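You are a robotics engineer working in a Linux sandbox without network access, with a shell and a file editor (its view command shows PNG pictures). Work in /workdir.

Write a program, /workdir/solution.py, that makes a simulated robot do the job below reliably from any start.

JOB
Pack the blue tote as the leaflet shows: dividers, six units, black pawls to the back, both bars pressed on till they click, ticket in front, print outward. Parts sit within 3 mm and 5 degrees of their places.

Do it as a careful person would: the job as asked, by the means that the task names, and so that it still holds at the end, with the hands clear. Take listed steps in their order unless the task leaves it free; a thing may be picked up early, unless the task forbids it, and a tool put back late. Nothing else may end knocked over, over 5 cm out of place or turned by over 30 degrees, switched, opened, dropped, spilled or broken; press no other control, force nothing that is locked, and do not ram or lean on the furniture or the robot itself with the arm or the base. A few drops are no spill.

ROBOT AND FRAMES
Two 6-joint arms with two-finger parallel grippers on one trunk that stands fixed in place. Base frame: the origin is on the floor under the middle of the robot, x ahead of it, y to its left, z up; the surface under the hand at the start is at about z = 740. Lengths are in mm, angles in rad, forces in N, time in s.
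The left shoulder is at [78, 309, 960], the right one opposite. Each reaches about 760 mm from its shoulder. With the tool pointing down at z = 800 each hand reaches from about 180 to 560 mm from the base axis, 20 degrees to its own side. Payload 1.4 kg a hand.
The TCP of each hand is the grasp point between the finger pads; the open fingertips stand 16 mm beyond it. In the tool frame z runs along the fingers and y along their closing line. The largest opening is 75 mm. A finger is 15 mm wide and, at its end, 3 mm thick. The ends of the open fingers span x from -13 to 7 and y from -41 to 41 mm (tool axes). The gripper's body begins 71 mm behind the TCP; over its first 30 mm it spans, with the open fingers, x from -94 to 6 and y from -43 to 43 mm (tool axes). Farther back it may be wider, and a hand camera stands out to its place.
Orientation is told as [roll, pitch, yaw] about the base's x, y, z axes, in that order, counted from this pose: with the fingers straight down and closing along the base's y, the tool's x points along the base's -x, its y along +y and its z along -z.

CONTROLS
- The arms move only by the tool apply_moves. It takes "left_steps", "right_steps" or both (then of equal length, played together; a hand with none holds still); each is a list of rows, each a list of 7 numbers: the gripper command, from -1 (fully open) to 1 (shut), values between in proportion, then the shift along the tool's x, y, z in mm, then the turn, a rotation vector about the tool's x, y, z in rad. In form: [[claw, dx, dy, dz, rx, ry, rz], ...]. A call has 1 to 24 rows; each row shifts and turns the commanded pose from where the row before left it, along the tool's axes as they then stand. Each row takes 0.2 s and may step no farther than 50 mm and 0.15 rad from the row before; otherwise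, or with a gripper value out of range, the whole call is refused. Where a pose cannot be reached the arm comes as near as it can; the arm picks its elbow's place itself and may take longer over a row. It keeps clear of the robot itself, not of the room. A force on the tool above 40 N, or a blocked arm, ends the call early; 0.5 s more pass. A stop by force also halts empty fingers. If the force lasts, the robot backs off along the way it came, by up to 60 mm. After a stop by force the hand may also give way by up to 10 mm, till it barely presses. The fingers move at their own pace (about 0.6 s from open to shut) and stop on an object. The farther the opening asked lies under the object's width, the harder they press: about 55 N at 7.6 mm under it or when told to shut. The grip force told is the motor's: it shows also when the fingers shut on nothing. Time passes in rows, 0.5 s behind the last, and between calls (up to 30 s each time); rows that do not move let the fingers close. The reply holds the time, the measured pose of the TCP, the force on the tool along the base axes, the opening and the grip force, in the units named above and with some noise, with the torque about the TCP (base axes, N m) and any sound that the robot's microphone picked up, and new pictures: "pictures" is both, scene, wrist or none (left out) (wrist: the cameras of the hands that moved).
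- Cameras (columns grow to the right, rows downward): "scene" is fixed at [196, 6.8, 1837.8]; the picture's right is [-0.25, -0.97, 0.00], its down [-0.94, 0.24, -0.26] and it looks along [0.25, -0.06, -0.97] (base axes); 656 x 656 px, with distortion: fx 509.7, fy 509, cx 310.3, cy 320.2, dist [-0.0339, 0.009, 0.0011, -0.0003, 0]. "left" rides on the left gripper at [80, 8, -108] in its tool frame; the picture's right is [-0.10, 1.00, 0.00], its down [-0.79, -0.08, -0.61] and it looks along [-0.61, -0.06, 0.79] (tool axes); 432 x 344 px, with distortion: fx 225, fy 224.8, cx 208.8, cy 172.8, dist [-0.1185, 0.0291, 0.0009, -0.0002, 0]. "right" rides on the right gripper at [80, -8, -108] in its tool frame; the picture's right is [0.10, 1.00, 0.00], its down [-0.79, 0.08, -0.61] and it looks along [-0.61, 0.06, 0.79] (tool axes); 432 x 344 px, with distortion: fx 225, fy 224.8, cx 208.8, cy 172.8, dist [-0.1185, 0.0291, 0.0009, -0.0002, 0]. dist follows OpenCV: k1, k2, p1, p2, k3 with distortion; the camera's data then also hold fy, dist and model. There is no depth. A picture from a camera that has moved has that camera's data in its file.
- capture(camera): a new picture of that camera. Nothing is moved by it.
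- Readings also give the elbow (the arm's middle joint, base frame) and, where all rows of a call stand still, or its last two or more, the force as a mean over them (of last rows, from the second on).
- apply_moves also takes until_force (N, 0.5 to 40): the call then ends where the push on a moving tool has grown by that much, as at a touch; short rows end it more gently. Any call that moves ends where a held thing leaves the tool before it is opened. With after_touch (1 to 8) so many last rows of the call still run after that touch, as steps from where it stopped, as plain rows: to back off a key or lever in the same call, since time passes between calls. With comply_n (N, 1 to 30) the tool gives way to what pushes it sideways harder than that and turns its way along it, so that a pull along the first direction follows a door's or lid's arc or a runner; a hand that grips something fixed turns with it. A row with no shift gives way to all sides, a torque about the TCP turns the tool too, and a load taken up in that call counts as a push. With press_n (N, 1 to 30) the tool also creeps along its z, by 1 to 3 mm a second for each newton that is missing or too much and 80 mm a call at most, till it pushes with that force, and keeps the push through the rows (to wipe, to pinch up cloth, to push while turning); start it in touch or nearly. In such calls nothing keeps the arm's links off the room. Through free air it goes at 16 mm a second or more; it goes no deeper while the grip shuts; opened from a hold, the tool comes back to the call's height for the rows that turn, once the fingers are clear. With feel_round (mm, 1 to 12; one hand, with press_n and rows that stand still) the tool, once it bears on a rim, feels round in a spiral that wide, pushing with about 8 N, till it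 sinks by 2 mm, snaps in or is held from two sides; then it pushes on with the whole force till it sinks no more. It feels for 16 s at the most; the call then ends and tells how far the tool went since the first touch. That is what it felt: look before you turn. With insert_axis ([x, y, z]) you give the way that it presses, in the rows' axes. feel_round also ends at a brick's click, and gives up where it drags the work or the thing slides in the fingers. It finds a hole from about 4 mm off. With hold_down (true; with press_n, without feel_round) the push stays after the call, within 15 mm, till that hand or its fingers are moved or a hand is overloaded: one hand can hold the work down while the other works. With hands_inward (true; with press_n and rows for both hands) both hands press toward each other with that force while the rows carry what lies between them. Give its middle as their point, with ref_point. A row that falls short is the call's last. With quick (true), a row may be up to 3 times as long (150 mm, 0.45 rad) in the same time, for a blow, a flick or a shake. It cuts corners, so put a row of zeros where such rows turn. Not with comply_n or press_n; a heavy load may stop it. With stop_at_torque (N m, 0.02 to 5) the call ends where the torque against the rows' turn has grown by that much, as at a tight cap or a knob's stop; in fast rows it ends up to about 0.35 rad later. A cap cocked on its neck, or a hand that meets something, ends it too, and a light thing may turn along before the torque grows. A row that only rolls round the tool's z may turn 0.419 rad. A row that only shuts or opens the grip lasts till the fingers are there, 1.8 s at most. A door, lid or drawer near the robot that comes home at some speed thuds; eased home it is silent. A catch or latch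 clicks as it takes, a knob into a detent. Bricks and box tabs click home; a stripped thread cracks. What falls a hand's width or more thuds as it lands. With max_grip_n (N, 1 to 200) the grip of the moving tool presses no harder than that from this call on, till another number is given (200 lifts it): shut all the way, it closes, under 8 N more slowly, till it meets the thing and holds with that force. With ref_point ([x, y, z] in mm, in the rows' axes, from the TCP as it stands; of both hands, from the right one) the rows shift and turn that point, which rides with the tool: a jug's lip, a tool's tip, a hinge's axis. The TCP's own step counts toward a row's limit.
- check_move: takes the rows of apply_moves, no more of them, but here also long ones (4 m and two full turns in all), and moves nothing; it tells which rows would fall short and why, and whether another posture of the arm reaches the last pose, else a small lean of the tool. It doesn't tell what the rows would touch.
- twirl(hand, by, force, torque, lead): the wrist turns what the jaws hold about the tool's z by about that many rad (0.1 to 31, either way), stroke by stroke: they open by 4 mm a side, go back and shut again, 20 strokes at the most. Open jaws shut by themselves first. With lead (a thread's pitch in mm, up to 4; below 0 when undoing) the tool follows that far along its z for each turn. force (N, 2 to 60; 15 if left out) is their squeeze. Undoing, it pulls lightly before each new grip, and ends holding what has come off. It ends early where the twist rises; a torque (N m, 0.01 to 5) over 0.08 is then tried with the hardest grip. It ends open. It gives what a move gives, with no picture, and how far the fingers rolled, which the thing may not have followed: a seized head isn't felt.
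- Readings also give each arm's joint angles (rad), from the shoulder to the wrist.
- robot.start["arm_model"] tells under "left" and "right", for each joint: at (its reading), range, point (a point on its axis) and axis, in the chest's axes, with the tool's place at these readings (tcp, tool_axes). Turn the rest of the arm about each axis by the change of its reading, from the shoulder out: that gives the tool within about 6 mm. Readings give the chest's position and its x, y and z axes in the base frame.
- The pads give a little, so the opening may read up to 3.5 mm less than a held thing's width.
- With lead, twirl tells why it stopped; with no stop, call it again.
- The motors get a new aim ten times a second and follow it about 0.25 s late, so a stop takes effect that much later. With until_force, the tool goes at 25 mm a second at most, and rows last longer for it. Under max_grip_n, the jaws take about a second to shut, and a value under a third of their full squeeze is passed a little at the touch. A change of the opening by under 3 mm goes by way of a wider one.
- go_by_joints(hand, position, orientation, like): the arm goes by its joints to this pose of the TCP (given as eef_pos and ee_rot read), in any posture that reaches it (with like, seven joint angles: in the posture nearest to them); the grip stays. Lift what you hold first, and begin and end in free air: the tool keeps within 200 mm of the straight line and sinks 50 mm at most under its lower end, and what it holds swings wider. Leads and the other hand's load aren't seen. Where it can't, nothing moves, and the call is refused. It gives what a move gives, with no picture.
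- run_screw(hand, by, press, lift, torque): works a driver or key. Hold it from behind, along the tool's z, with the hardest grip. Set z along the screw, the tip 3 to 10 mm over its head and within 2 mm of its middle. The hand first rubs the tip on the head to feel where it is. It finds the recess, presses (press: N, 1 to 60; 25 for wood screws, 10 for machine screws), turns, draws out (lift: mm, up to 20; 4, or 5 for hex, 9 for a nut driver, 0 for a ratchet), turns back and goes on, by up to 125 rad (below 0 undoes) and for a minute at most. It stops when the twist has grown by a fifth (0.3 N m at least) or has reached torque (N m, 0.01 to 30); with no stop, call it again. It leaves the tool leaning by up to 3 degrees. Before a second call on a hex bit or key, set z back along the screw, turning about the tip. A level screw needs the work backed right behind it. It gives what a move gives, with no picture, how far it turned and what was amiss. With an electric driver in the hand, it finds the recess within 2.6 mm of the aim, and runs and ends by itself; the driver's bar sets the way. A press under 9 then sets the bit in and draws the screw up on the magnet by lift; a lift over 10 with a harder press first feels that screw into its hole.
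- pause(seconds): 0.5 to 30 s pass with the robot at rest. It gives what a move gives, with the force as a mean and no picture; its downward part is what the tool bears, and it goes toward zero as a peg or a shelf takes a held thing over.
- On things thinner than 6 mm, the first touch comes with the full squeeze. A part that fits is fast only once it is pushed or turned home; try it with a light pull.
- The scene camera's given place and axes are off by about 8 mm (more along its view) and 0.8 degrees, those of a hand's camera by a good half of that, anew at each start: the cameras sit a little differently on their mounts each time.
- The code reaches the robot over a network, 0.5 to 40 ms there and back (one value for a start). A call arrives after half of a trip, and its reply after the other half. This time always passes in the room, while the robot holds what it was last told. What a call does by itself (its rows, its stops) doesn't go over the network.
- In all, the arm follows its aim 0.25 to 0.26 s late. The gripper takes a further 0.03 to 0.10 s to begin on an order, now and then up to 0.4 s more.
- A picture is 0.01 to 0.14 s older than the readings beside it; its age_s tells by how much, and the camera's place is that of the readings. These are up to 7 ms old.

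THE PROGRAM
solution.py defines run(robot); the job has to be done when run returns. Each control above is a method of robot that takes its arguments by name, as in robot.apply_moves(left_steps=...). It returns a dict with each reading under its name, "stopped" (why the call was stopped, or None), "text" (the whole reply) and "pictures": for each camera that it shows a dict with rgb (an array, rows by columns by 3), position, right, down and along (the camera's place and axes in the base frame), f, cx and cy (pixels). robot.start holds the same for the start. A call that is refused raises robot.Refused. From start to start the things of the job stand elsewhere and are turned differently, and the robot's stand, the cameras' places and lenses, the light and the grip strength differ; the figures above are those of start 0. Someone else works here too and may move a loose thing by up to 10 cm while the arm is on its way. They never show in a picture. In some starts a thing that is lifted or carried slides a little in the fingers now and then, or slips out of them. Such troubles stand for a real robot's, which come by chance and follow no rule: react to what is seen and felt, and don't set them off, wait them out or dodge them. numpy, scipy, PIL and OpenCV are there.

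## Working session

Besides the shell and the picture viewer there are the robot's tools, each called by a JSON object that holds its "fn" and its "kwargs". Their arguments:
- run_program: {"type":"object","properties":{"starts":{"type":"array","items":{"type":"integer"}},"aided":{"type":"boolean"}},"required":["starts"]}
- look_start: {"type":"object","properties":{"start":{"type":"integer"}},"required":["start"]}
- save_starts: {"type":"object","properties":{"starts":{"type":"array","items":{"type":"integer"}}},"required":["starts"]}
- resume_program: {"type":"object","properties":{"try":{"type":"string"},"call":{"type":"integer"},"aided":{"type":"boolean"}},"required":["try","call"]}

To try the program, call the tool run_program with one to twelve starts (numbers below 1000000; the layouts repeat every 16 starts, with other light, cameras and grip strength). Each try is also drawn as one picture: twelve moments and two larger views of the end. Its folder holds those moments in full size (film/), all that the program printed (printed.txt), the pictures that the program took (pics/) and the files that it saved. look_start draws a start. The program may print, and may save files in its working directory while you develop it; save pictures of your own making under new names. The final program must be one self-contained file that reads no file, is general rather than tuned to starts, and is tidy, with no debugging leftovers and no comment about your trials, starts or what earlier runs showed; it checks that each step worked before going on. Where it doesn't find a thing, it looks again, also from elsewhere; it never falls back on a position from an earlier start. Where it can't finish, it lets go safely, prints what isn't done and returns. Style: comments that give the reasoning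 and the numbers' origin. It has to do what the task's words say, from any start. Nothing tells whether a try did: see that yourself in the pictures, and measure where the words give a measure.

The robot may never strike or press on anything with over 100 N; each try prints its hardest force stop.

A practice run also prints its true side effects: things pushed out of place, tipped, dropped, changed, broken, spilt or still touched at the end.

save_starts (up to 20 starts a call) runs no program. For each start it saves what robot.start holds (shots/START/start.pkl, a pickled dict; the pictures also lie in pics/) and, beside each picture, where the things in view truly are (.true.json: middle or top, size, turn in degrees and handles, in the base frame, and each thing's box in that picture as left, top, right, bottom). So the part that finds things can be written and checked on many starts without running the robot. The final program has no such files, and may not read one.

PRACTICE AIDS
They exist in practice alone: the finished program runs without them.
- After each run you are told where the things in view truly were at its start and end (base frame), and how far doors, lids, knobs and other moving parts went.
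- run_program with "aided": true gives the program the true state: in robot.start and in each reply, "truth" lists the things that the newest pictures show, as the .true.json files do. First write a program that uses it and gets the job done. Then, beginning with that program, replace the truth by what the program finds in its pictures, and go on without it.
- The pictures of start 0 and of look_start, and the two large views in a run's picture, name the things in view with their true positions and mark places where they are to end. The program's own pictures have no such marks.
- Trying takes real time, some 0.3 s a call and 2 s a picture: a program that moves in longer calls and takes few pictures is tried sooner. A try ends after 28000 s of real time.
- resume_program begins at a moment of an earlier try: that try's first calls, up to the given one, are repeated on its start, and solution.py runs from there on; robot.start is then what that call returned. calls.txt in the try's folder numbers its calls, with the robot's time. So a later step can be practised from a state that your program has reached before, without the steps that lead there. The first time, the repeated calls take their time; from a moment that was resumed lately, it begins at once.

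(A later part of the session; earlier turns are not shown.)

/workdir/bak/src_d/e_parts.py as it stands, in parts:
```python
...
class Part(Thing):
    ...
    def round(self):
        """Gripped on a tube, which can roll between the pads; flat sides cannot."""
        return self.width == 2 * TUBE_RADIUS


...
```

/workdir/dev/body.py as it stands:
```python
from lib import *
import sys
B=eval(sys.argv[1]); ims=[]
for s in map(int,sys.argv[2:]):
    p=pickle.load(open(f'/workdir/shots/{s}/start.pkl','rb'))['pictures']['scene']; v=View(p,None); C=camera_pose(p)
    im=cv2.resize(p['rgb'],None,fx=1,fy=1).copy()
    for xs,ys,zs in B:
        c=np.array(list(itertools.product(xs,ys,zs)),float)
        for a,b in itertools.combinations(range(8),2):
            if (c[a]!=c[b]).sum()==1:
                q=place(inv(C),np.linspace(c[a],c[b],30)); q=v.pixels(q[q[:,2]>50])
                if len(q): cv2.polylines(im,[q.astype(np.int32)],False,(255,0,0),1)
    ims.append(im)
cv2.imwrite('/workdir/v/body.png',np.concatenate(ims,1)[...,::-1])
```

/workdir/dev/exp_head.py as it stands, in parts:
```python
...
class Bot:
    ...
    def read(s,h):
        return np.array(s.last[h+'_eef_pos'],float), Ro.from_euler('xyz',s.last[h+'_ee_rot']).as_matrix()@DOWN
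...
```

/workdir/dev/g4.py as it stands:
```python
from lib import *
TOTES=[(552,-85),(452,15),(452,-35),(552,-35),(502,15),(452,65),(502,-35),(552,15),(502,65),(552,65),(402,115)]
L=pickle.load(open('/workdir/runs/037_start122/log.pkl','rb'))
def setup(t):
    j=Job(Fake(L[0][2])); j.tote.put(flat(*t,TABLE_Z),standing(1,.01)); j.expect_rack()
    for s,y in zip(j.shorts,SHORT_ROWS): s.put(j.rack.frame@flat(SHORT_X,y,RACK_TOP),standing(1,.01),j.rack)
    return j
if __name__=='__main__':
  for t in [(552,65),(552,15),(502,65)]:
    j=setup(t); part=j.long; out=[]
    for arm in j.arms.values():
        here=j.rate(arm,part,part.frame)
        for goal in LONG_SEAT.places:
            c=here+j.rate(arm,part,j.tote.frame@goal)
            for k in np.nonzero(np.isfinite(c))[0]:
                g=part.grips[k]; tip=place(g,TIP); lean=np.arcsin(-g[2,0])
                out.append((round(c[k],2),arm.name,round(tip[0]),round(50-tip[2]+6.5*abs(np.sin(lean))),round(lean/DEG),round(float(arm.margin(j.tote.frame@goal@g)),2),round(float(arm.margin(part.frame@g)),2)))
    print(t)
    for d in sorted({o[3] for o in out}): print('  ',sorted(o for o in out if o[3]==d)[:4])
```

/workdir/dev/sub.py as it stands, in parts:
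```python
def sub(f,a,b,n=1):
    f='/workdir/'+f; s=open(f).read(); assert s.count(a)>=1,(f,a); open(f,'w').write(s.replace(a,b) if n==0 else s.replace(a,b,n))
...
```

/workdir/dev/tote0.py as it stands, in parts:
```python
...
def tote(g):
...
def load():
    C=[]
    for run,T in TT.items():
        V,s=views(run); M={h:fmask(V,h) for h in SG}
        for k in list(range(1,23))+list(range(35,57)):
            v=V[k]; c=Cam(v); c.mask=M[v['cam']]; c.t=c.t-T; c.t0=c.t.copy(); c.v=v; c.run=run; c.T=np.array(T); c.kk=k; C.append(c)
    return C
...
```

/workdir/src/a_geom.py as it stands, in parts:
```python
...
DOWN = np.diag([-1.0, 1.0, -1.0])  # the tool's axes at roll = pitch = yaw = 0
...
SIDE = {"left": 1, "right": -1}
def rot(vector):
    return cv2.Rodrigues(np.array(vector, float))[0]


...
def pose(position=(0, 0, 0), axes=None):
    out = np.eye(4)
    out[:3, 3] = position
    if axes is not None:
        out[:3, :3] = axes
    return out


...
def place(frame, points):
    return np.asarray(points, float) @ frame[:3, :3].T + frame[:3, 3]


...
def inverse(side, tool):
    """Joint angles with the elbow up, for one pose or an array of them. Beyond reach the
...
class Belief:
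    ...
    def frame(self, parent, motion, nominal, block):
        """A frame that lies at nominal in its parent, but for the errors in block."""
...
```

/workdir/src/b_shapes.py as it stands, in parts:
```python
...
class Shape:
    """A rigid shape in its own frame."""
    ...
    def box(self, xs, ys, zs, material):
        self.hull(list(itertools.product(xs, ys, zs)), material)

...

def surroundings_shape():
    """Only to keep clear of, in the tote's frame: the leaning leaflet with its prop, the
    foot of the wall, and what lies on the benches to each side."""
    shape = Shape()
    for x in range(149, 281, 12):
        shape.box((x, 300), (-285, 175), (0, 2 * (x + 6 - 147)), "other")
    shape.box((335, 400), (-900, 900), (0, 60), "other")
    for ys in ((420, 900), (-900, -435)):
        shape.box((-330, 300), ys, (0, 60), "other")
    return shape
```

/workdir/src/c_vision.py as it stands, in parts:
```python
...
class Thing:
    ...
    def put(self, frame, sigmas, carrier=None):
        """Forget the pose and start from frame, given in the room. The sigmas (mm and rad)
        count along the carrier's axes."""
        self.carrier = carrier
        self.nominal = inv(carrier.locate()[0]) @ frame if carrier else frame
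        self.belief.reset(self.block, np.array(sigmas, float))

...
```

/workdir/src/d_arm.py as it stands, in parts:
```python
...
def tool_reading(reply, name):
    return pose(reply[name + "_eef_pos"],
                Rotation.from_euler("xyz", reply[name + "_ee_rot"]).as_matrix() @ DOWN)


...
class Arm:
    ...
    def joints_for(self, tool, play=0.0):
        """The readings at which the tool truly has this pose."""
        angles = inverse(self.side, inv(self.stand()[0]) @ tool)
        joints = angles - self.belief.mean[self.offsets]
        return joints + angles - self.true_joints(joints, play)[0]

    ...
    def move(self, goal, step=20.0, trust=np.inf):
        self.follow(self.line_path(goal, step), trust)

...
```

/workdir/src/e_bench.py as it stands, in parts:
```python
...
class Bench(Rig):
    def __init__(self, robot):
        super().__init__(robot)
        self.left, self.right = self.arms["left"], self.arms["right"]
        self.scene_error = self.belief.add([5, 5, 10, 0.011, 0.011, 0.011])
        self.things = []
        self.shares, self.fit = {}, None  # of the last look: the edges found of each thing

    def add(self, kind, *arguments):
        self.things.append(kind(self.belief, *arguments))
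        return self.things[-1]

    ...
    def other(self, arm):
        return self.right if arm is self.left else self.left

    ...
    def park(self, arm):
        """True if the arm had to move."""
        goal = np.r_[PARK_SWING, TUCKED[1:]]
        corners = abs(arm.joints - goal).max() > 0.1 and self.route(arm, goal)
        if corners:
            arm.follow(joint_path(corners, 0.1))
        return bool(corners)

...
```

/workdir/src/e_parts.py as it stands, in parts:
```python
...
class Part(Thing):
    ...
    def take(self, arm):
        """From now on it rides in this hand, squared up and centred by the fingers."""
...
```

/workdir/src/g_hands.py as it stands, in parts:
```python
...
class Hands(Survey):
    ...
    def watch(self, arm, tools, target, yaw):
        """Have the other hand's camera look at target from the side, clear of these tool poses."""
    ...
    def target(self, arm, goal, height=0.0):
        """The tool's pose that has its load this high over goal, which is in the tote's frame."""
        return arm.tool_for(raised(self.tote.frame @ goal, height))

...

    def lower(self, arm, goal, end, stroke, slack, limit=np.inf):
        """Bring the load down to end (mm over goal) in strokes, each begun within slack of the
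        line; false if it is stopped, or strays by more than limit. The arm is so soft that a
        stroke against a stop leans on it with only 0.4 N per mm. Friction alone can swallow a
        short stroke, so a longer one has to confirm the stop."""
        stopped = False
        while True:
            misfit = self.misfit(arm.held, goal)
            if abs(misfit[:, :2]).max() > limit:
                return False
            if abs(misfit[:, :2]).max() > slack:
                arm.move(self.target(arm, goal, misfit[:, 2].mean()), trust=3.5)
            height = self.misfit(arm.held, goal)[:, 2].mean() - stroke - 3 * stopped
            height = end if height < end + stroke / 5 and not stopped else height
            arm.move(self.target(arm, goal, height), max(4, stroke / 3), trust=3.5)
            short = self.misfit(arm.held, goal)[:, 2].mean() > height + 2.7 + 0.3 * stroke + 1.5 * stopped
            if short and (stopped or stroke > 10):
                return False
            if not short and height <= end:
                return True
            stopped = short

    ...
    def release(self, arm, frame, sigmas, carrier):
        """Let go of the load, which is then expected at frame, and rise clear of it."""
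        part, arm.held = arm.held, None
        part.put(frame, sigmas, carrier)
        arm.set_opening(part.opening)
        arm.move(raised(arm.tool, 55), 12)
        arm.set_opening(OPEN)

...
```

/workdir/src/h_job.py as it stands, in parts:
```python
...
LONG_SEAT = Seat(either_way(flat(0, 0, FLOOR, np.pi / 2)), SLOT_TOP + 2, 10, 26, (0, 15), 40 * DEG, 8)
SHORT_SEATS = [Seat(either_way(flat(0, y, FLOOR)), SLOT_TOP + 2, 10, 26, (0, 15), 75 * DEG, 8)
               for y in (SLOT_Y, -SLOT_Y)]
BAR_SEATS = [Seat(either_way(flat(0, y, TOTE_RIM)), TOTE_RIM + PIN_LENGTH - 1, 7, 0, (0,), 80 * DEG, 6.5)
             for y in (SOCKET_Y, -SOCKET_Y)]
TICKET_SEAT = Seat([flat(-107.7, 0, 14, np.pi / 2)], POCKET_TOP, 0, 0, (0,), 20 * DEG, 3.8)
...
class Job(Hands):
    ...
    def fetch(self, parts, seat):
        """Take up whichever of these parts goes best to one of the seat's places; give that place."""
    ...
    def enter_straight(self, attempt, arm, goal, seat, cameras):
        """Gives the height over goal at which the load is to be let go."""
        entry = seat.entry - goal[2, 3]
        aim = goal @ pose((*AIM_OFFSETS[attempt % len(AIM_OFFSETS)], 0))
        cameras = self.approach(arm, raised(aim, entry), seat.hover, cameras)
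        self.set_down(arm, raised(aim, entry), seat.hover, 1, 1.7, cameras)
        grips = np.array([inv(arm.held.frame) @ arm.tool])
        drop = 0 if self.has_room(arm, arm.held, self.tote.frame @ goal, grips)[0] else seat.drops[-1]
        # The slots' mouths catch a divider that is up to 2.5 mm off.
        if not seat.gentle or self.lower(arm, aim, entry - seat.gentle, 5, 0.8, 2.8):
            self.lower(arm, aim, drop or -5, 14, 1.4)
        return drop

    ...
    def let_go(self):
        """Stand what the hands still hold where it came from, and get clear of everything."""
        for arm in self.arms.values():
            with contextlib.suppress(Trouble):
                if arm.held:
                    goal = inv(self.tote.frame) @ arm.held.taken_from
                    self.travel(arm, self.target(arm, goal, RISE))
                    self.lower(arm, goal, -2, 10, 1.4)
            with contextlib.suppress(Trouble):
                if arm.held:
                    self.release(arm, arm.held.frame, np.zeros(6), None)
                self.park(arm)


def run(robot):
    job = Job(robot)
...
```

```bash
cd /workdir; cat > dev/gentle.py <<'E'
import sys,glob,re,numpy as np
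num=lambda s:np.array([float(x) for x in re.findall(r'-?\d+\.?\d*',s)])
worst=[];calls=[]
for d in sorted(sum([glob.glob(f'/workdir/runs/{r}_start*') for r in sys.argv[1].split(',')],[])):
    t=open(d+'/log.txt').read().split('\n')
    for i,l in enumerate(t):
        if 'lowered' in l and ' 30.0 [' in l:
            b=t[:i][::-1]; k=next(j for j,x in enumerate(b) if ' land ' in x); pk=next(x for x in b if 'PICK' in x)
            ax=1 if 'long' in pk else 0; s=[]; w=0
            for x in b[:k][::-1]:
                if ' move ' in x:
                    by=num(x.split('by')[1])[:3]; e=num(x.split('err')[1]); w=max(w,abs(e[ax]))
                    s.append(f'{e[ax]:.1f}/{e[2]:.0f}' if by[2]<-2 else f'({e[ax]:.1f})')
            worst.append(w); calls.append(len(s))
            if len(sys.argv)>2: print(d.split('start')[-1],pk.split()[3][0],pk.split()[4][0],pk.split()[-1],l.split()[3][0],' '.join(s))
w=np.array(worst); print(len(w),'worst: median',np.median(w),'>1.5',(w>1.5).sum(),'>2',(w>2).sum(),'>2.5',(w>2.5).sum(),'moves',np.mean(calls))
E
python dev/gentle.py 040 v; python dev/gentle.py 035,036,037,039,040
```

```text
132 r l 25 T (-0.0) -0.3/-1 0.2/-2 0.0/-0 0.4/2 -0.3/-4
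132 r s 30 T -1.0/-1 (0.0) -0.7/2 0.2/1 -0.4/-1 -0.6/1
132 r s 20 T -0.5/0 2.2/2 (-0.0) 0.1/-1 0.5/-0 0.8/1 (0.2) 0.2/0
133 r l 25 T -0.7/-1 (0.1) -0.9/-1 (-0.1) -0.4/1 (-0.6) -0.6/-1
133 r s 30 T 0.7/4 (0.5) -0.2/-0 -0.2/-1 -0.3/3 0.1/2 -0.6/-1 (-0.1)
133 r s 20 T -0.1/-1 0.4/-1 0.3/2 -0.6/-1 -0.5/0
134 r l 20 T (-0.4) -0.8/-1 (-0.6) -0.3/-1 -0.1/-0 -0.1/-0
134 r s 20 F 0.8/-0 (0.6) 1.8/1 (1.4) 1.6/2 (1.8) 2.0/1 (1.8) 1.8/3 (1.8) 1.8/4 (1.4) 1.7/5 (1.6) 1.5/4 (1.6) 1.4/6
134 r s 20 T 0.0/2 -0.3/-1 0.4/2 0.3/1 -0.2/-1 0.9/1
134 r s 15 T 1.6/2 (-1.5) 1.0/2 (0.5) -0.0/-3 -0.2/0 0.4/1
136 r l 30 T (-0.1) 0.1/-0 (-0.4) -0.6/-4 (-0.1) -0.5/2 (-0.3) -0.6/-5 (0.2) (-0.9)
136 r s 35 T (-0.2) 0.3/3 (-1.1) -0.2/-2 -0.5/3 -0.2/1 -0.2/2 -0.1/0 -0.2/-0
136 r s 20 T -0.1/1 -0.6/-5 0.2/1 (-0.1) -0.1/-2
137 r l 35 T 0.1/-6 -0.5/-1 0.3/-2 (0.3)
137 r s 30 F 3.2/5
137 r s 30 T 0.7/1 -0.7/-2 (0.2) -0.0/0 0.7/2 -0.6/-2 0.4/2
137 r s 20 T (1.5) 1.9/1 (1.4) 1.8/5 (1.8) 1.2/-2 (0.6) 0.3/3 (-0.7) 0.6/2 (0.2) 0.1/-1 -0.2/0 -1.1/-1
138 r l 45 T (-0.4) 0.3/2 (-0.5) 0.1/-0 (0.1) 0.1/2 (-0.1) 0.2/1 (-0.0) 0.1/2 (-0.0) 0.0/-0 (0.2) 0.1/-1
138 r s 45 T (-0.9) -0.2/2 -0.2/-0 0.5/1 (0.3) 1.2/-3 (0.5) 0.6/2
138 r s 30 T -1.4/-2 (-0.6) -0.3/-1 0.5/1 -0.0/-0 -0.3/-3
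139 r l 40 T (-0.3) -0.4/-3 (-0.2) -0.1/-1 -0.1/0
139 r s 35 T -0.4/-1 (-0.3) -0.6/1 (-0.6) 0.0/-0 -0.4/-0 (-0.2) -0.8/-1
139 r s 25 T 0.9/3 -0.1/-2 0.0/1 0.4/0 -0.3/1 0.7/2
140 r l 10 T (1.5) 0.3/0 -0.2/0 (0.3) 0.1/-1 -0.5/-0 (0.3) -0.6/-1
140 r s 15 T -1.2/-2 (-0.3) 0.1/-2 -0.3/-0 -0.6/-1 (-0.6) -0.0/1
140 r s 10 T (-0.5) -0.6/-0 -0.3/-1 0.3/-1 0.3/1 0.6/2
141 r l 20 T (0.1) 0.8/-0 -0.3/-2 0.3/1 0.2/-0 0.3/1
141 l s 20 T (-1.6) 1.1/1 (1.0) -1.4/-2 (-1.3) -0.7/-0 0.6/0 1.9/0
141 r s 20 T (-0.4) -0.1/0 0.6/0 (-1.0) -0.1/-0 0.0/0
142 r l 35 T (0.3) 0.2/0 (0.6) -0.4/-1 (-0.3) -0.1/-1 (-0.3) -0.2/-0 (-0.6) (-0.7)
142 r s 25 T (1.0) 1.0/-0 0.4/-0 0.3/1 0.4/-0 0.5/-0
142 r s 20 T 1.1/1 (0.3) -0.3/-2 1.0/-0 (-0.8) 0.1/2 -0.4/-0 0.1/-0
143 r l 30 F 0.4/1 -0.1/0 -0.0/-1 0.2/0 0.1/5 1.3/7
143 r l 30 T -0.4/1 -1.5/-3 (-1.8) -1.3/-2 (-0.9) -1.4/-1
143 r s 35 T (0.5) 0.4/-2 (0.5) -0.3/3 -0.9/0 (-1.4) -0.2/2 -0.6/-1 (-0.0) (-0.8)
143 r s 20 F 2.9/4
143 r s 20 T (-0.6) -1.5/-1 (-0.3) -0.3/-1 1.6/4 (0.5) 1.0/4 (0.3) 0.3/-1
144 r l 30 T 0.2/-1 0.0/-2 -0.3/-3 -0.2/2
144 r s 20 F (0.4) 0.9/2 (-0.5) 1.1/1 (0.8) 1.4/3 (1.1) 1.3/2 (1.3) 2.1/1 (1.8) 1.8/1 (1.9) 2.4/4 (0.5) 0.4/2 0.7/5 (0.4) 0.7/7
144 r s 20 T -0.5/-2 -1.2/-1 (-1.0) -0.1/1
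144 r s 15 T 1.1/-0 (0.8) -0.8/-0 1.5/3 (-0.3) 0.9/1 (1.0) 0.7/0 (0.8) -0.9/-3
41 worst: median 1.0 >1.5 10 >2 4 >2.5 2 moves 7.487804878048781
126 worst: median 1.15 >1.5 34 >2 15 >2.5 4 moves 7.396825396825397
```

```bash
cd /workdir; ls runs/*/log.pkl | wc -l; ls runs/*/log.pkl | tail -3; awk -F'[][ ]' '$2>=98 && $2<=129' runs/040_start134/log.txt | cut -c1-150; cat dev/x4.py | head -30; df -h . | tail -1
```

```text
52
runs/035_start96/log.pkl
runs/035_start99/log.pkl
runs/037_start122/log.pkl
[101 230s] see#50 True tote:0.79 doubt 1.2 [-1.4  0.9 -1.4] r[0.  0.1 0. ]
[101 230s] see#51 True tote:0.76 doubt 1.3 [ 1.3 -0.7  0.6] r[-0.  -0.2  0. ]
[101 230s] see#52 True short:0.78 doubt 3.2 [-1.4 -0.1  1.7] r[0.  1.4 0. ]
[101 230s] see#53 True short:0.86 doubt 2.1 [ 0.1 -0.  -0.1] r[ 0.1 -0.1  0. ]
[101 230s]   load True [ -3.   43.1 109.1] r[0. 2. 0.] inhand [ 0.7 -0.  -1.8 -0.1  1.3 -0. ]
[102 235s]   move right by [  3.    2.8 -40.1] err [ 0.3 -0.  -0.4] r[-0.3 -0.  -0.1] F [3.5 3.3 1. ] 
[104 235s] see#54 True tote:0.76 doubt 0.6 [-0.3  0.  -0.2] r[ 0.1  0.  -0.1]
[104 235s] see#55 True tote:0.79 doubt 2.0 [0.3 0.6 0.3] r[ 0.1  0.  -0.1]
[104 235s] see#56 True short:0.73 doubt 1.1 [ 1.3 -0.1  0.5] r[ 0.  -0.7 -0.1]
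[104 235s] see#57 True short:0.90 doubt 0.5 [-0.  -0.  -0.1] r[ 0.  -0.1 -0. ]
[104 235s]   load True [ 3.9 45.6 69.8] r[ 0.3 -1.7 -0.1] inhand [-0.8 -0.1 -1.7 -0.1  0.5  0.1]
[108 241s]   aim True in 4: 1.6 -> [-0.1 -0.2 -0.1 -0.1 -0.2  0.1 -0.1  0.2 -0. ]
[109 243s]   land 1 err [ 0.1  0.7  0.5  0.1  0.6 -0.4] F [-3.4 -1.3 -0.7] 
[110 245s]   move right by [ 0.  -0.6 -4.9] err [ 0.8  0.3 -0. ] r[ 0.1 -0.2 -0.1] F [-0.6 -0.4 -0.1] 
[111 247s]   move right by [-0.8 -0.3  0.1] err [ 0.6  0.2 -0.1] r[ 0.1 -0.2 -0. ] F [ 0.8  1.1 -0.6] 
[112 249s]   move right by [-0.6 -0.2 -4.9] err [1.8 0.8 1.2] r[ 0.3 -0.5 -0. ] F [-1.7 -1.8 -0.9] 
[113 250s]   move right by [-1.8 -0.8  0.2] err [1.4 0.9 0.7] r[ 0.2 -0.4 -0. ] F [1.3 0.4 0.1] 
[114 252s]   move right by [-1.4 -0.9 -4.8] err [1.6 0.8 1.6] r[ 0.2 -0.5 -0. ] F [3.4 1.5 0.5] 
[115 254s]   move right by [-1.6 -0.8  0.2] err [ 1.8  0.5 -0.3] r[ 0.2 -0.4 -0.1] F [1.3 1.6 0.3] 
[116 256s]   move right by [-1.8 -0.5 -4.8] err [2.  0.7 1.3] r[ 0.3 -0.5 -0. ] F [2.3 0.8 0. ] 
[117 257s]   move right by [-2.  -0.7  0.2] err [ 1.8  0.9 -0.1] r[ 0.3 -0.5 -0. ] F [ 1.   0.2 -0.3] 
[118 259s]   move right by [-1.8 -0.9 -4.8] err [1.8 1.2 2.7] r[ 0.3 -0.6 -0. ] F [-1.1 -0.8 -0.5] 
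[119 260s]   move right by [-1.8 -1.2  0.3] err [ 1.8  1.  -0.2] r[ 0.3 -0.6 -0. ] F [ 0.9  0.3 -0.3] 
[120 262s]   move right by [-1.8 -1.  -4.7] err [1.8 1.  4.3] r[ 0.3 -0.5 -0. ] F [-0.1  0.  -0.5] 
[121 264s]   move right by [-1.8 -1.   0.2] err [1.4 0.9 0. ] r[ 0.2 -0.4 -0. ] F [1.6 1.2 0.1] 
[122 266s]   move right by [-1.4 -0.9 -7.8] err [1.7 1.  5. ] r[ 0.3 -0.5 -0. ] F [-0.6  0.2  0.3] 
[123 267s]   move right by [-1.7 -1.   0.2] err [ 1.6  0.9 -0. ] r[ 0.3 -0.5 -0. ] F [-0.8 -0.5 -1.4] 
[124 269s]   move right by [-1.6 -0.9 -4.8] err [1.5 0.9 4.5] r[ 0.3 -0.5 -0. ] F [2.  2.2 1.1] 
[125 270s]   move right by [-1.5 -0.9  0.2] err [ 1.6  0.9 -0. ] r[ 0.3 -0.5 -0. ] F [ 0.4 -0.4 -1.2] 
[126 272s]   move right by [-1.6 -0.9 -7.8] err [1.4 0.7 5.9] r[ 0.3 -0.5 -0. ] F [-0.2  1.1  2.2] 
[126 272s]   lowered False 30.0 [ 1.7  0.9 36.1  1.7  1.  34.2] F [-0.2  1.1  2.2]
[128 272s] see#58 True tote:0.79 doubt 0.6 [-0.7 -0.1 -0.1] r[ 0. -0.  0.]
[128 272s] see#59 True tote:0.76 doubt 2.2 [-1.1  0.  -0.7] r[-0.   0.2  0.1]
[128 272s] see#60 True short:0.87 doubt 1.5 [-0.2 -0.1  0.3] r[ 0.  -0.5 -0. ]
[128 272s] see#61 True short:0.85 doubt 0.5 [-0.  -0.  -0.1] r[ 0. -0. -0.]
[128 272s]   load True [ 3.1 45.2 40.1] r[ 0.3 -1.2 -0.2] inhand [-0.7 -0.1 -2.1 -0.1 -0.   0.1]
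[129 276s]   move right by [ 0.  0. 47.] err [-7.5 -4.5  0.2] r[-0.9  1.5  0.1] F [ 0.6 -1.  -0.3] 
[129 276s] TROUBLE the short divider does not go in
def trial(j,arm,goal,cameras,off,along=0):
    part=arm.held; entry=SLOT_TOP+2-goal[2,3]; aim=goal@pose((along,off,0))
    j.arrive(arm,raised(aim,entry),25,cameras)
    at=raised(aim,entry-12)
    arm.move(arm.hovering(j.target(arm,at),14),10); j.look_at_load(arm,cameras,1.0)
    arm.aim(j.target(arm,at),part.keys(arm),0.4)
    out=[]; tool=j.target(arm,at); keys=part.keys(arm); k=0 if part is j.long else 1
    for b in (-6,-3,0,3,6,9):
        arm.land(tool,keys,b); m=j.misfit(part,goal)
        out.append(f'{-12-b}:{m[0,2]-entry:.1f}/{m[1,2]-entry:.1f}({m[:,k].mean():+.1f},{m[:,1-k].mean():+.1f})')
    j.look_at_load(arm,cameras,1.0); m=j.misfit(part,goal)
    P('X',part.name[0],off,' '.join(out),'seen',(m-(0,0,entry)).ravel(),T('tote'))
    arm.move(raised(arm.tool,45),8,trust=0)
def go(robot):
    j=Job(robot); j.survey(); j.find_lost()
    for parts,seat in (([j.long],LONG_SEAT),(j.shorts,SHORT_SEATS[1])):
        arm,goal=j.fetch(parts,seat.places); entry=seat.entry-goal[2,3]
        tools=[j.target(arm,goal,h) for h in (0,entry,entry+25)]
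        cameras=j.watch(arm,tools,place(j.tote.frame@goal,(0,0,entry)),seat.watch_yaw*arm.side)
        for off in (0,3.5,-3.5,2.5,-2.5,1.7,-1.7,1,-1):
            try: trial(j,arm,goal,cameras,off)
            except Trouble as e: P('X trouble',e)
        j.persist(j.insert,parts,seat)
    j.let_go()
run=logged(go)
/dev/vda        252G  5.9G   76G   8% /
```

```bash
cd /workdir/dev; ls ../runs/*/log.pkl | sed 's/..\/runs\///; s/\/log.pkl//' | tr '\n' ' ' | cut -c1-900; echo; cat > jr.py <<'E'
from lib import *
import sys
L=[l for l in pickle.load(open(f'/workdir/runs/{sys.argv[1]}/log.pkl','rb')) if l[0]!='note']; name=sys.argv[4] if len(sys.argv)>4 else 'right'; side=SIDE[name]
np.set_printoptions(precision=1,suppress=True,linewidth=170)
C=tool_reading(L[0][2],name); q=inverse(side,C)
for i,(n,k,r) in enumerate(L):
    if n=='go_by_joints' and k['hand']==name: C=pose(k['position'],Rotation.from_euler('xyz',k['orientation']).as_matrix()@DOWN)
    if n=='apply_moves' and name+'_steps' in k:
        cs=[]
        for row in k[name+'_steps']: C=C@pose(row[1:4],rot(row[4:])); cs.append(inverse(side,C))
        q1=inverse(side,tool_reading(r,name))
        if int(sys.argv[2])<=i<=int(sys.argv[3]) and len(cs)>1: print(i,'q',(q1[1:4]*1e3),'moved',(q1-q)[1:4]*1e3,'lead-q',(cs[-2]-q1)[1:4]*1e3,'mid-q',(cs[-1]-q1)[1:4]*1e3)
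        q=q1
E
python jr.py 035_start96 152 170; awk -F'[][ ]' '$2>=152 && $2<=170' ../runs/035_start96/log.txt | grep -v see# | cut -c1-100
```

```text
003_start2 004_start2 005_start1 005_start12 005_start6 007_start13 007_start2 007_start5 008_start10 008_start2 009_start12 009_start2 009_start7 010_start3 010_start7 011_start2 011_start7 012_start7 013_start13 013_start4 015_start0 015_start10 015_start13 015_start14 015_start3 015_start5 015_start6 019_start30 020_start25 020_start9 021_start9 022_start9 023_start9 024_start9 025_start9 026_start27 027_start25 027_start9 032_start57 032_start60 033_start74 035_start106 035_start81 035_start83 035_start87 035_start89 035_start91 035_start93 035_start94 035_start96 035_start99 037_start122 

152 q [ 782.1 1248.5  736.5] moved [ 1.7 -4.   3.7] lead-q [-5.6 -4.3 18.1] mid-q [-5.6 -4.3 -1.9]
153 q [ 781.2 1250.2  734.8] moved [-0.9  1.6 -1.7] lead-q [-4.2 -6.5 20.8] mid-q [-4.2 -6.5  0.8]
154 q [ 781.7 1249.6  735.6] moved [ 0.5 -0.6  0.8] lead-q [-5.5 -4.3 19.3] mid-q [-5.5 -4.3 -0.9]
155 q [ 780.7 1250.9  734.2] moved [-1.   1.4 -1.4] lead-q [-4.1 -6.3 21.9] mid-q [-4.1 -6.3  1.6]
156 q [ 780.  1251.5  742.6] moved [-0.8  0.5  8.4] lead-q [-4.3 -5.4 12.9] mid-q [-4.3 -5.4 -7.5]
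157 q [ 779.9 1252.   735.4] moved [-0.   0.6 -7.2] lead-q [ -5.   -5.4 -21.6] mid-q [-5.  -5.4 -1.4]
158 q [ 805.5 1247.4  740. ] moved [25.5 -4.6  4.6] lead-q [24.6 -0.2 -7.2] mid-q [-10.3  -0.2  -7.2]
159 q [ 816.3 1252.9  720. ] moved [ 10.8   5.5 -20. ] lead-q [ 25.9  17.7 -20.3] mid-q [-9.1 -1.  -0.2]
160 q [ 815.8 1251.8  720.9] moved [-0.4 -1.1  0.9] lead-q [-43.9   2.5  -2.6] mid-q [-9.1  2.5 -2.6]
161 q [ 827.3 1261.6  698. ] moved [ 11.5   9.8 -22.9] lead-q [ 19.7  20.7 -14.1] mid-q [-15.2   1.9   5.8]
162 q [ 825.  1265.6  694.5] moved [-2.3  4.  -3.6] lead-q [-47.8  22.7   4.7] mid-q [-13.3   3.6   4.7]
163 q [ 826.4 1277.5  679.2] moved [  1.4  11.9 -15.3] lead-q [ 26.1  21.6 -15. ] mid-q [-8.6  2.3  4.5]
164 q [ 824.2 1280.6  676.4] moved [-2.2  3.1 -2.8] lead-q [-8.5 -3.1 33.6] mid-q [-8.5 -3.1 14.3]
165 q [ 827.4 1279.   674.9] moved [ 3.2 -1.6 -1.5] lead-q [ 29.6  26.9 -17. ] mid-q [-5.3  7.4  2.8]
166 q [ 824.4 1280.3  676.6] moved [-3.   1.3  1.8] lead-q [-42.7  -1.3  33.4] mid-q [-7.9 -1.3 13.6]
167 q [ 827.8 1277.   678.3] moved [ 3.4 -3.3  1.7] lead-q [ 29.5  29.3 -19.8] mid-q [-5.3  9.8  0.3]
168 q [ 825.5 1279.6  676.3] moved [-2.4  2.6 -2. ] lead-q [-44.2  -0.9  36.5] mid-q [-9.4 -0.9 16.4]
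169 q [ 825.9 1285.6  668.2] moved [ 0.5  6.  -8.1] lead-q [ 35.5  26.3 -17.9] mid-q [0.6 6.9 2.6]
[157 283s]   aim True in 6: 1.2 -> [-0.1 -0.2 -0.1 -0.1 -0.1  0.1 -0.1  0.2 -0. ]
[158 285s]   land 1 err [-0.5 -0.7 -2.7 -0.5 -0.5 -2.3] F [-1.   0.6  0.3] 
[159 286s]   move right by [ 0.5  0.6 -5.1] err [ 1.3 -0.3 -0.8] r[ 0.1 -0.1 -0. ] F [-3.  -0.7 -0.7
[160 288s]   move right by [-1.3  0.3  0. ] err [ 1.5 -0.1  0.4] r[ 0.1 -0.1 -0. ] F [ 2.   1.2 -0.4
[161 290s]   move right by [-1.5  0.1 -4.9] err [ 2.4  0.3 -2.3] r[ 0.1 -0.2 -0. ] F [ 1.1  0.3 -1.2
[162 291s]   move right by [-2.4 -0.3  0.1] err [ 1.9  1.3 -0.1] r[ 0.1 -0.3  0.1] F [3.5 2.5 0.2] 
[163 293s]   move right by [-1.9 -1.3 -4.9] err [2.  0.4 1.5] r[ 0.2 -0.4 -0. ] F [-0.9 -0.5 -0.4] 
[164 295s]   move right by [-2.  -0.4  0.2] err [ 2.1  0.4 -0. ] r[ 0.2 -0.5 -0. ] F [ 2.8  1.6 -2.3
[165 296s]   move right by [-2.1 -0.4 -4.8] err [2.1 1.3 3.7] r[ 0.1 -0.5  0.1] F [3.7 1.2 1.5] 
[166 298s]   move right by [-2.1 -1.3  0.2] err [1.8 0.7 0.6] r[ 0.1 -0.5  0. ] F [ 1.1  0.  -1.4] 
[167 300s]   move right by [-1.8 -0.7 -4.8] err [2.  1.3 4.2] r[ 0.1 -0.4  0.1] F [-0.8 -0.2  0.6] 
[168 301s]   move right by [-2.  -1.3  0.2] err [2.  0.9 0.1] r[ 0.1 -0.5  0. ] F [ 0.8 -0.1 -1.1] 
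[169 303s]   move right by [-2.  -0.9 -7.8] err [2.  0.9 6.2] r[ 0.2 -0.6  0. ] F [1.4 0.2 2.2] 
[169 303s]   lowered False 30.0 [ 2.5  1.1 37.   2.5  1.  34.8] F [1.4 0.2 2.2]
```

```bash
cd /workdir/dev; cat sub.py; cat > ed.py <<'E'
from sub import *
sub('src/g_hands.py','''    def lower(self, arm, goal, end, stroke, slack, limit=np.inf):
        """Bring the load down to end (mm over goal) in strokes, each begun within slack of the
        line; false if it is stopped, or strays by more than limit. The arm is so soft that a
        stroke against a stop leans on it with only 0.4 N per mm. Friction alone can swallow a
        short stroke, so a longer one has to confirm the stop."""
        stopped = False
        while True:
            misfit = self.misfit(arm.held, goal)
            if abs(misfit[:, :2]).max() > limit:
                return False
            if abs(misfit[:, :2]).max() > slack:
                arm.move(self.target(arm, goal, misfit[:, 2].mean()), trust=3.5)
''','''    def line_up(self, arm, goal, slack):
        """Shift the load back over goal if it strays by more than slack. Gives how far it then strays."""
        misfit = self.misfit(arm.held, goal)
        if abs(misfit[:, :2]).max() > slack:
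            arm.move(self.target(arm, goal, misfit[:, 2].mean()), trust=3.5)
        return abs(self.misfit(arm.held, goal)[:, :2]).max()

    def lower(self, arm, goal, end, stroke, slack, limit=np.inf):
        """Bring the load down to end (mm over goal) in strokes, each begun within slack of the
        line; false if it is stopped, or held off the line by more than limit. The arm is so soft
        that a stroke against a stop leans on it with only 0.4 N per mm. Friction alone can swallow
        a short stroke, so a longer one has to confirm the stop."""
        stopped = False
        while True:
            self.line_up(arm, goal, slack)
            if self.line_up(arm, goal, limit) > limit:
                return False
''')
sub('src/h_job.py','''        # The slots' mouths catch a divider that is up to 2.5 mm off.
        if not seat.gentle or self.lower(arm, aim, entry - seat.gentle, 5, 0.8, 2.8):''',
'''        # A corner that has missed its slot shoves the divider along; at 3 mm it would wedge.
        if not seat.gentle or self.lower(arm, aim, entry - seat.gentle, 5, 0.8, 1.6):''')
sub('src/b_shapes.py','''def surroundings_shape():''','''def trunk_shape():
    """The plate that the arms stand on, in the base frame: as the scene camera shows it, and 10 mm more."""
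    shape = Shape()
    shape.box((-110, 170), (-440, 440), (800, 870), "other")
    return shape


def surroundings_shape():''')
sub('src/e_bench.py','''        self.things = []
''','''        self.things = []
        self.add(Thing, "trunk", trunk_shape()).put(np.eye(4), np.zeros(6))
''')
sub('src/h_job.py','''                    self.release(arm, arm.held.frame, np.zeros(6), None)
                self.park(arm)
''','''                    self.release(arm, arm.held.frame, np.zeros(6), None)
        for arm in (self.left, self.right, self.left):  # one may have to wait for the other
            with contextlib.suppress(Trouble):
                self.park(arm)
''')
E
python ed.py; cat > g8.py <<'E'
from g4 import *
for t in [(402,115),(452,65),(452,15),(452,-35),(502,65),(552,-85)]:
  for trunk in (0,1):
    j=setup(t)
    if not trunk: j.things[0].nominal=None
    out=[]
    for parts,seat in (([j.long],LONG_SEAT),(j.shorts,SHORT_SEATS[0]),(j.shorts,SHORT_SEATS[1]),(j.bars,BAR_SEATS[0]),(j.bars,BAR_SEATS[1]),([j.ticket],TICKET_SEAT)):
        def pick(arm,part,index):
            arm.joints=arm.joints_for(part.frame@part.grips[index]); part.take(arm)
        j.pick=pick; V=[]
        j.travel=lambda a,v:V.append(v)
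        arm,goal=j.fetch([p for p in parts if p not in j.packed],seat); part=arm.held; entry=seat.entry-goal[2,3]
        tools=[j.target(arm,goal,h) for h in (0,entry,max(entry+25,55)+part.sag)]; tg=place(j.tote.frame@goal,(0,0,entry))
        cams=j.watch(arm,tools,tg,seat.watch_yaw*arm.side)
        out.append(arm.name[0]+(str((V[0]@j.other(arm).mount)[:3,3].round().astype(int).tolist()) if V else ' none'))
        arm.held=None; part.put(j.tote.frame@goal,np.zeros(6),j.tote); j.packed[part]=goal
    print(t,trunk,*out)
E
python g8.py
```

```text
def sub(f,a,b,n=1):
    f='/workdir/'+f; s=open(f).read(); assert s.count(a)>=1,(f,a); open(f,'w').write(s.replace(a,b) if n==0 else s.replace(a,b,n))
def between(f,a,b,new):
    f='/workdir/'+f; s=open(f).read(); i=s.index(a); j=s.index(b,i) if b else len(s); open(f,'w').write(s[:i]+new+s[j:])
(402, 115) 0 r[152, 325, 894] l[322, -137, 1023] r[322, 367, 1023] l[345, -118, 907] r[349, 329, 1036] l[-13, 3, 889]
(402, 115) 1 r[140, 335, 967] l[322, -137, 1023] r[322, 367, 1023] l[345, -118, 907] r[349, 329, 1036] l[-27, -2, 962]
(452, 65) 0 r[202, 275, 894] r[367, 425, 894] r[372, 317, 1023] r[395, 476, 907] r[399, 279, 1036] r[37, 177, 889]
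(452, 65) 1 r[265, 333, 894] r[367, 425, 894] r[372, 317, 1023] r[395, 476, 907] r[399, 279, 1036] r[23, 182, 962]
(452, 15) 0 r[202, 225, 894] r[372, 356, 1023] r[372, 267, 1023] r[395, 426, 907] r[399, 229, 1036] r[37, 127, 889]
(452, 15) 1 r[265, 283, 894] r[372, 356, 1023] r[372, 267, 1023] r[395, 426, 907] r[399, 229, 1036] r[23, 132, 962]
(452, -35) 0 r[202, 175, 894] r[372, 306, 1023] r[372, 217, 1023] r[399, 357, 1036] r[399, 179, 1036] r[37, 77, 889]
(452, -35) 1 r[242, 264, 905] r[372, 306, 1023] r[372, 217, 1023] r[399, 357, 1036] r[399, 179, 1036] r[23, 82, 962]
(502, 65) 0 r[266, 263, 1023] r[417, 425, 894] r[422, 317, 1023] r[443, 490, 980] r[449, 279, 1036] r[87, 177, 889]
(502, 65) 1 r[266, 263, 1023] r[417, 425, 894] r[422, 317, 1023] r[443, 490, 980] r[449, 279, 1036] r[73, 182, 962]
(552, -85) 0 r[316, 113, 1023] r[472, 256, 1023] r[472, 167, 1023] r[499, 307, 1036] r[493, 162, 980] r[137, 27, 889]
(552, -85) 1 r[316, 113, 1023] r[472, 256, 1023] r[472, 167, 1023] r[499, 307, 1036] r[493, 162, 980] r[123, 32, 962]
```

```bash
cd /workdir/dev; python body.py "[((-100,160),(-430,430),(810,860)),((-70,-10),(-30,30),(860,1400))]" 13 118 5
```

```text
(no output)
```

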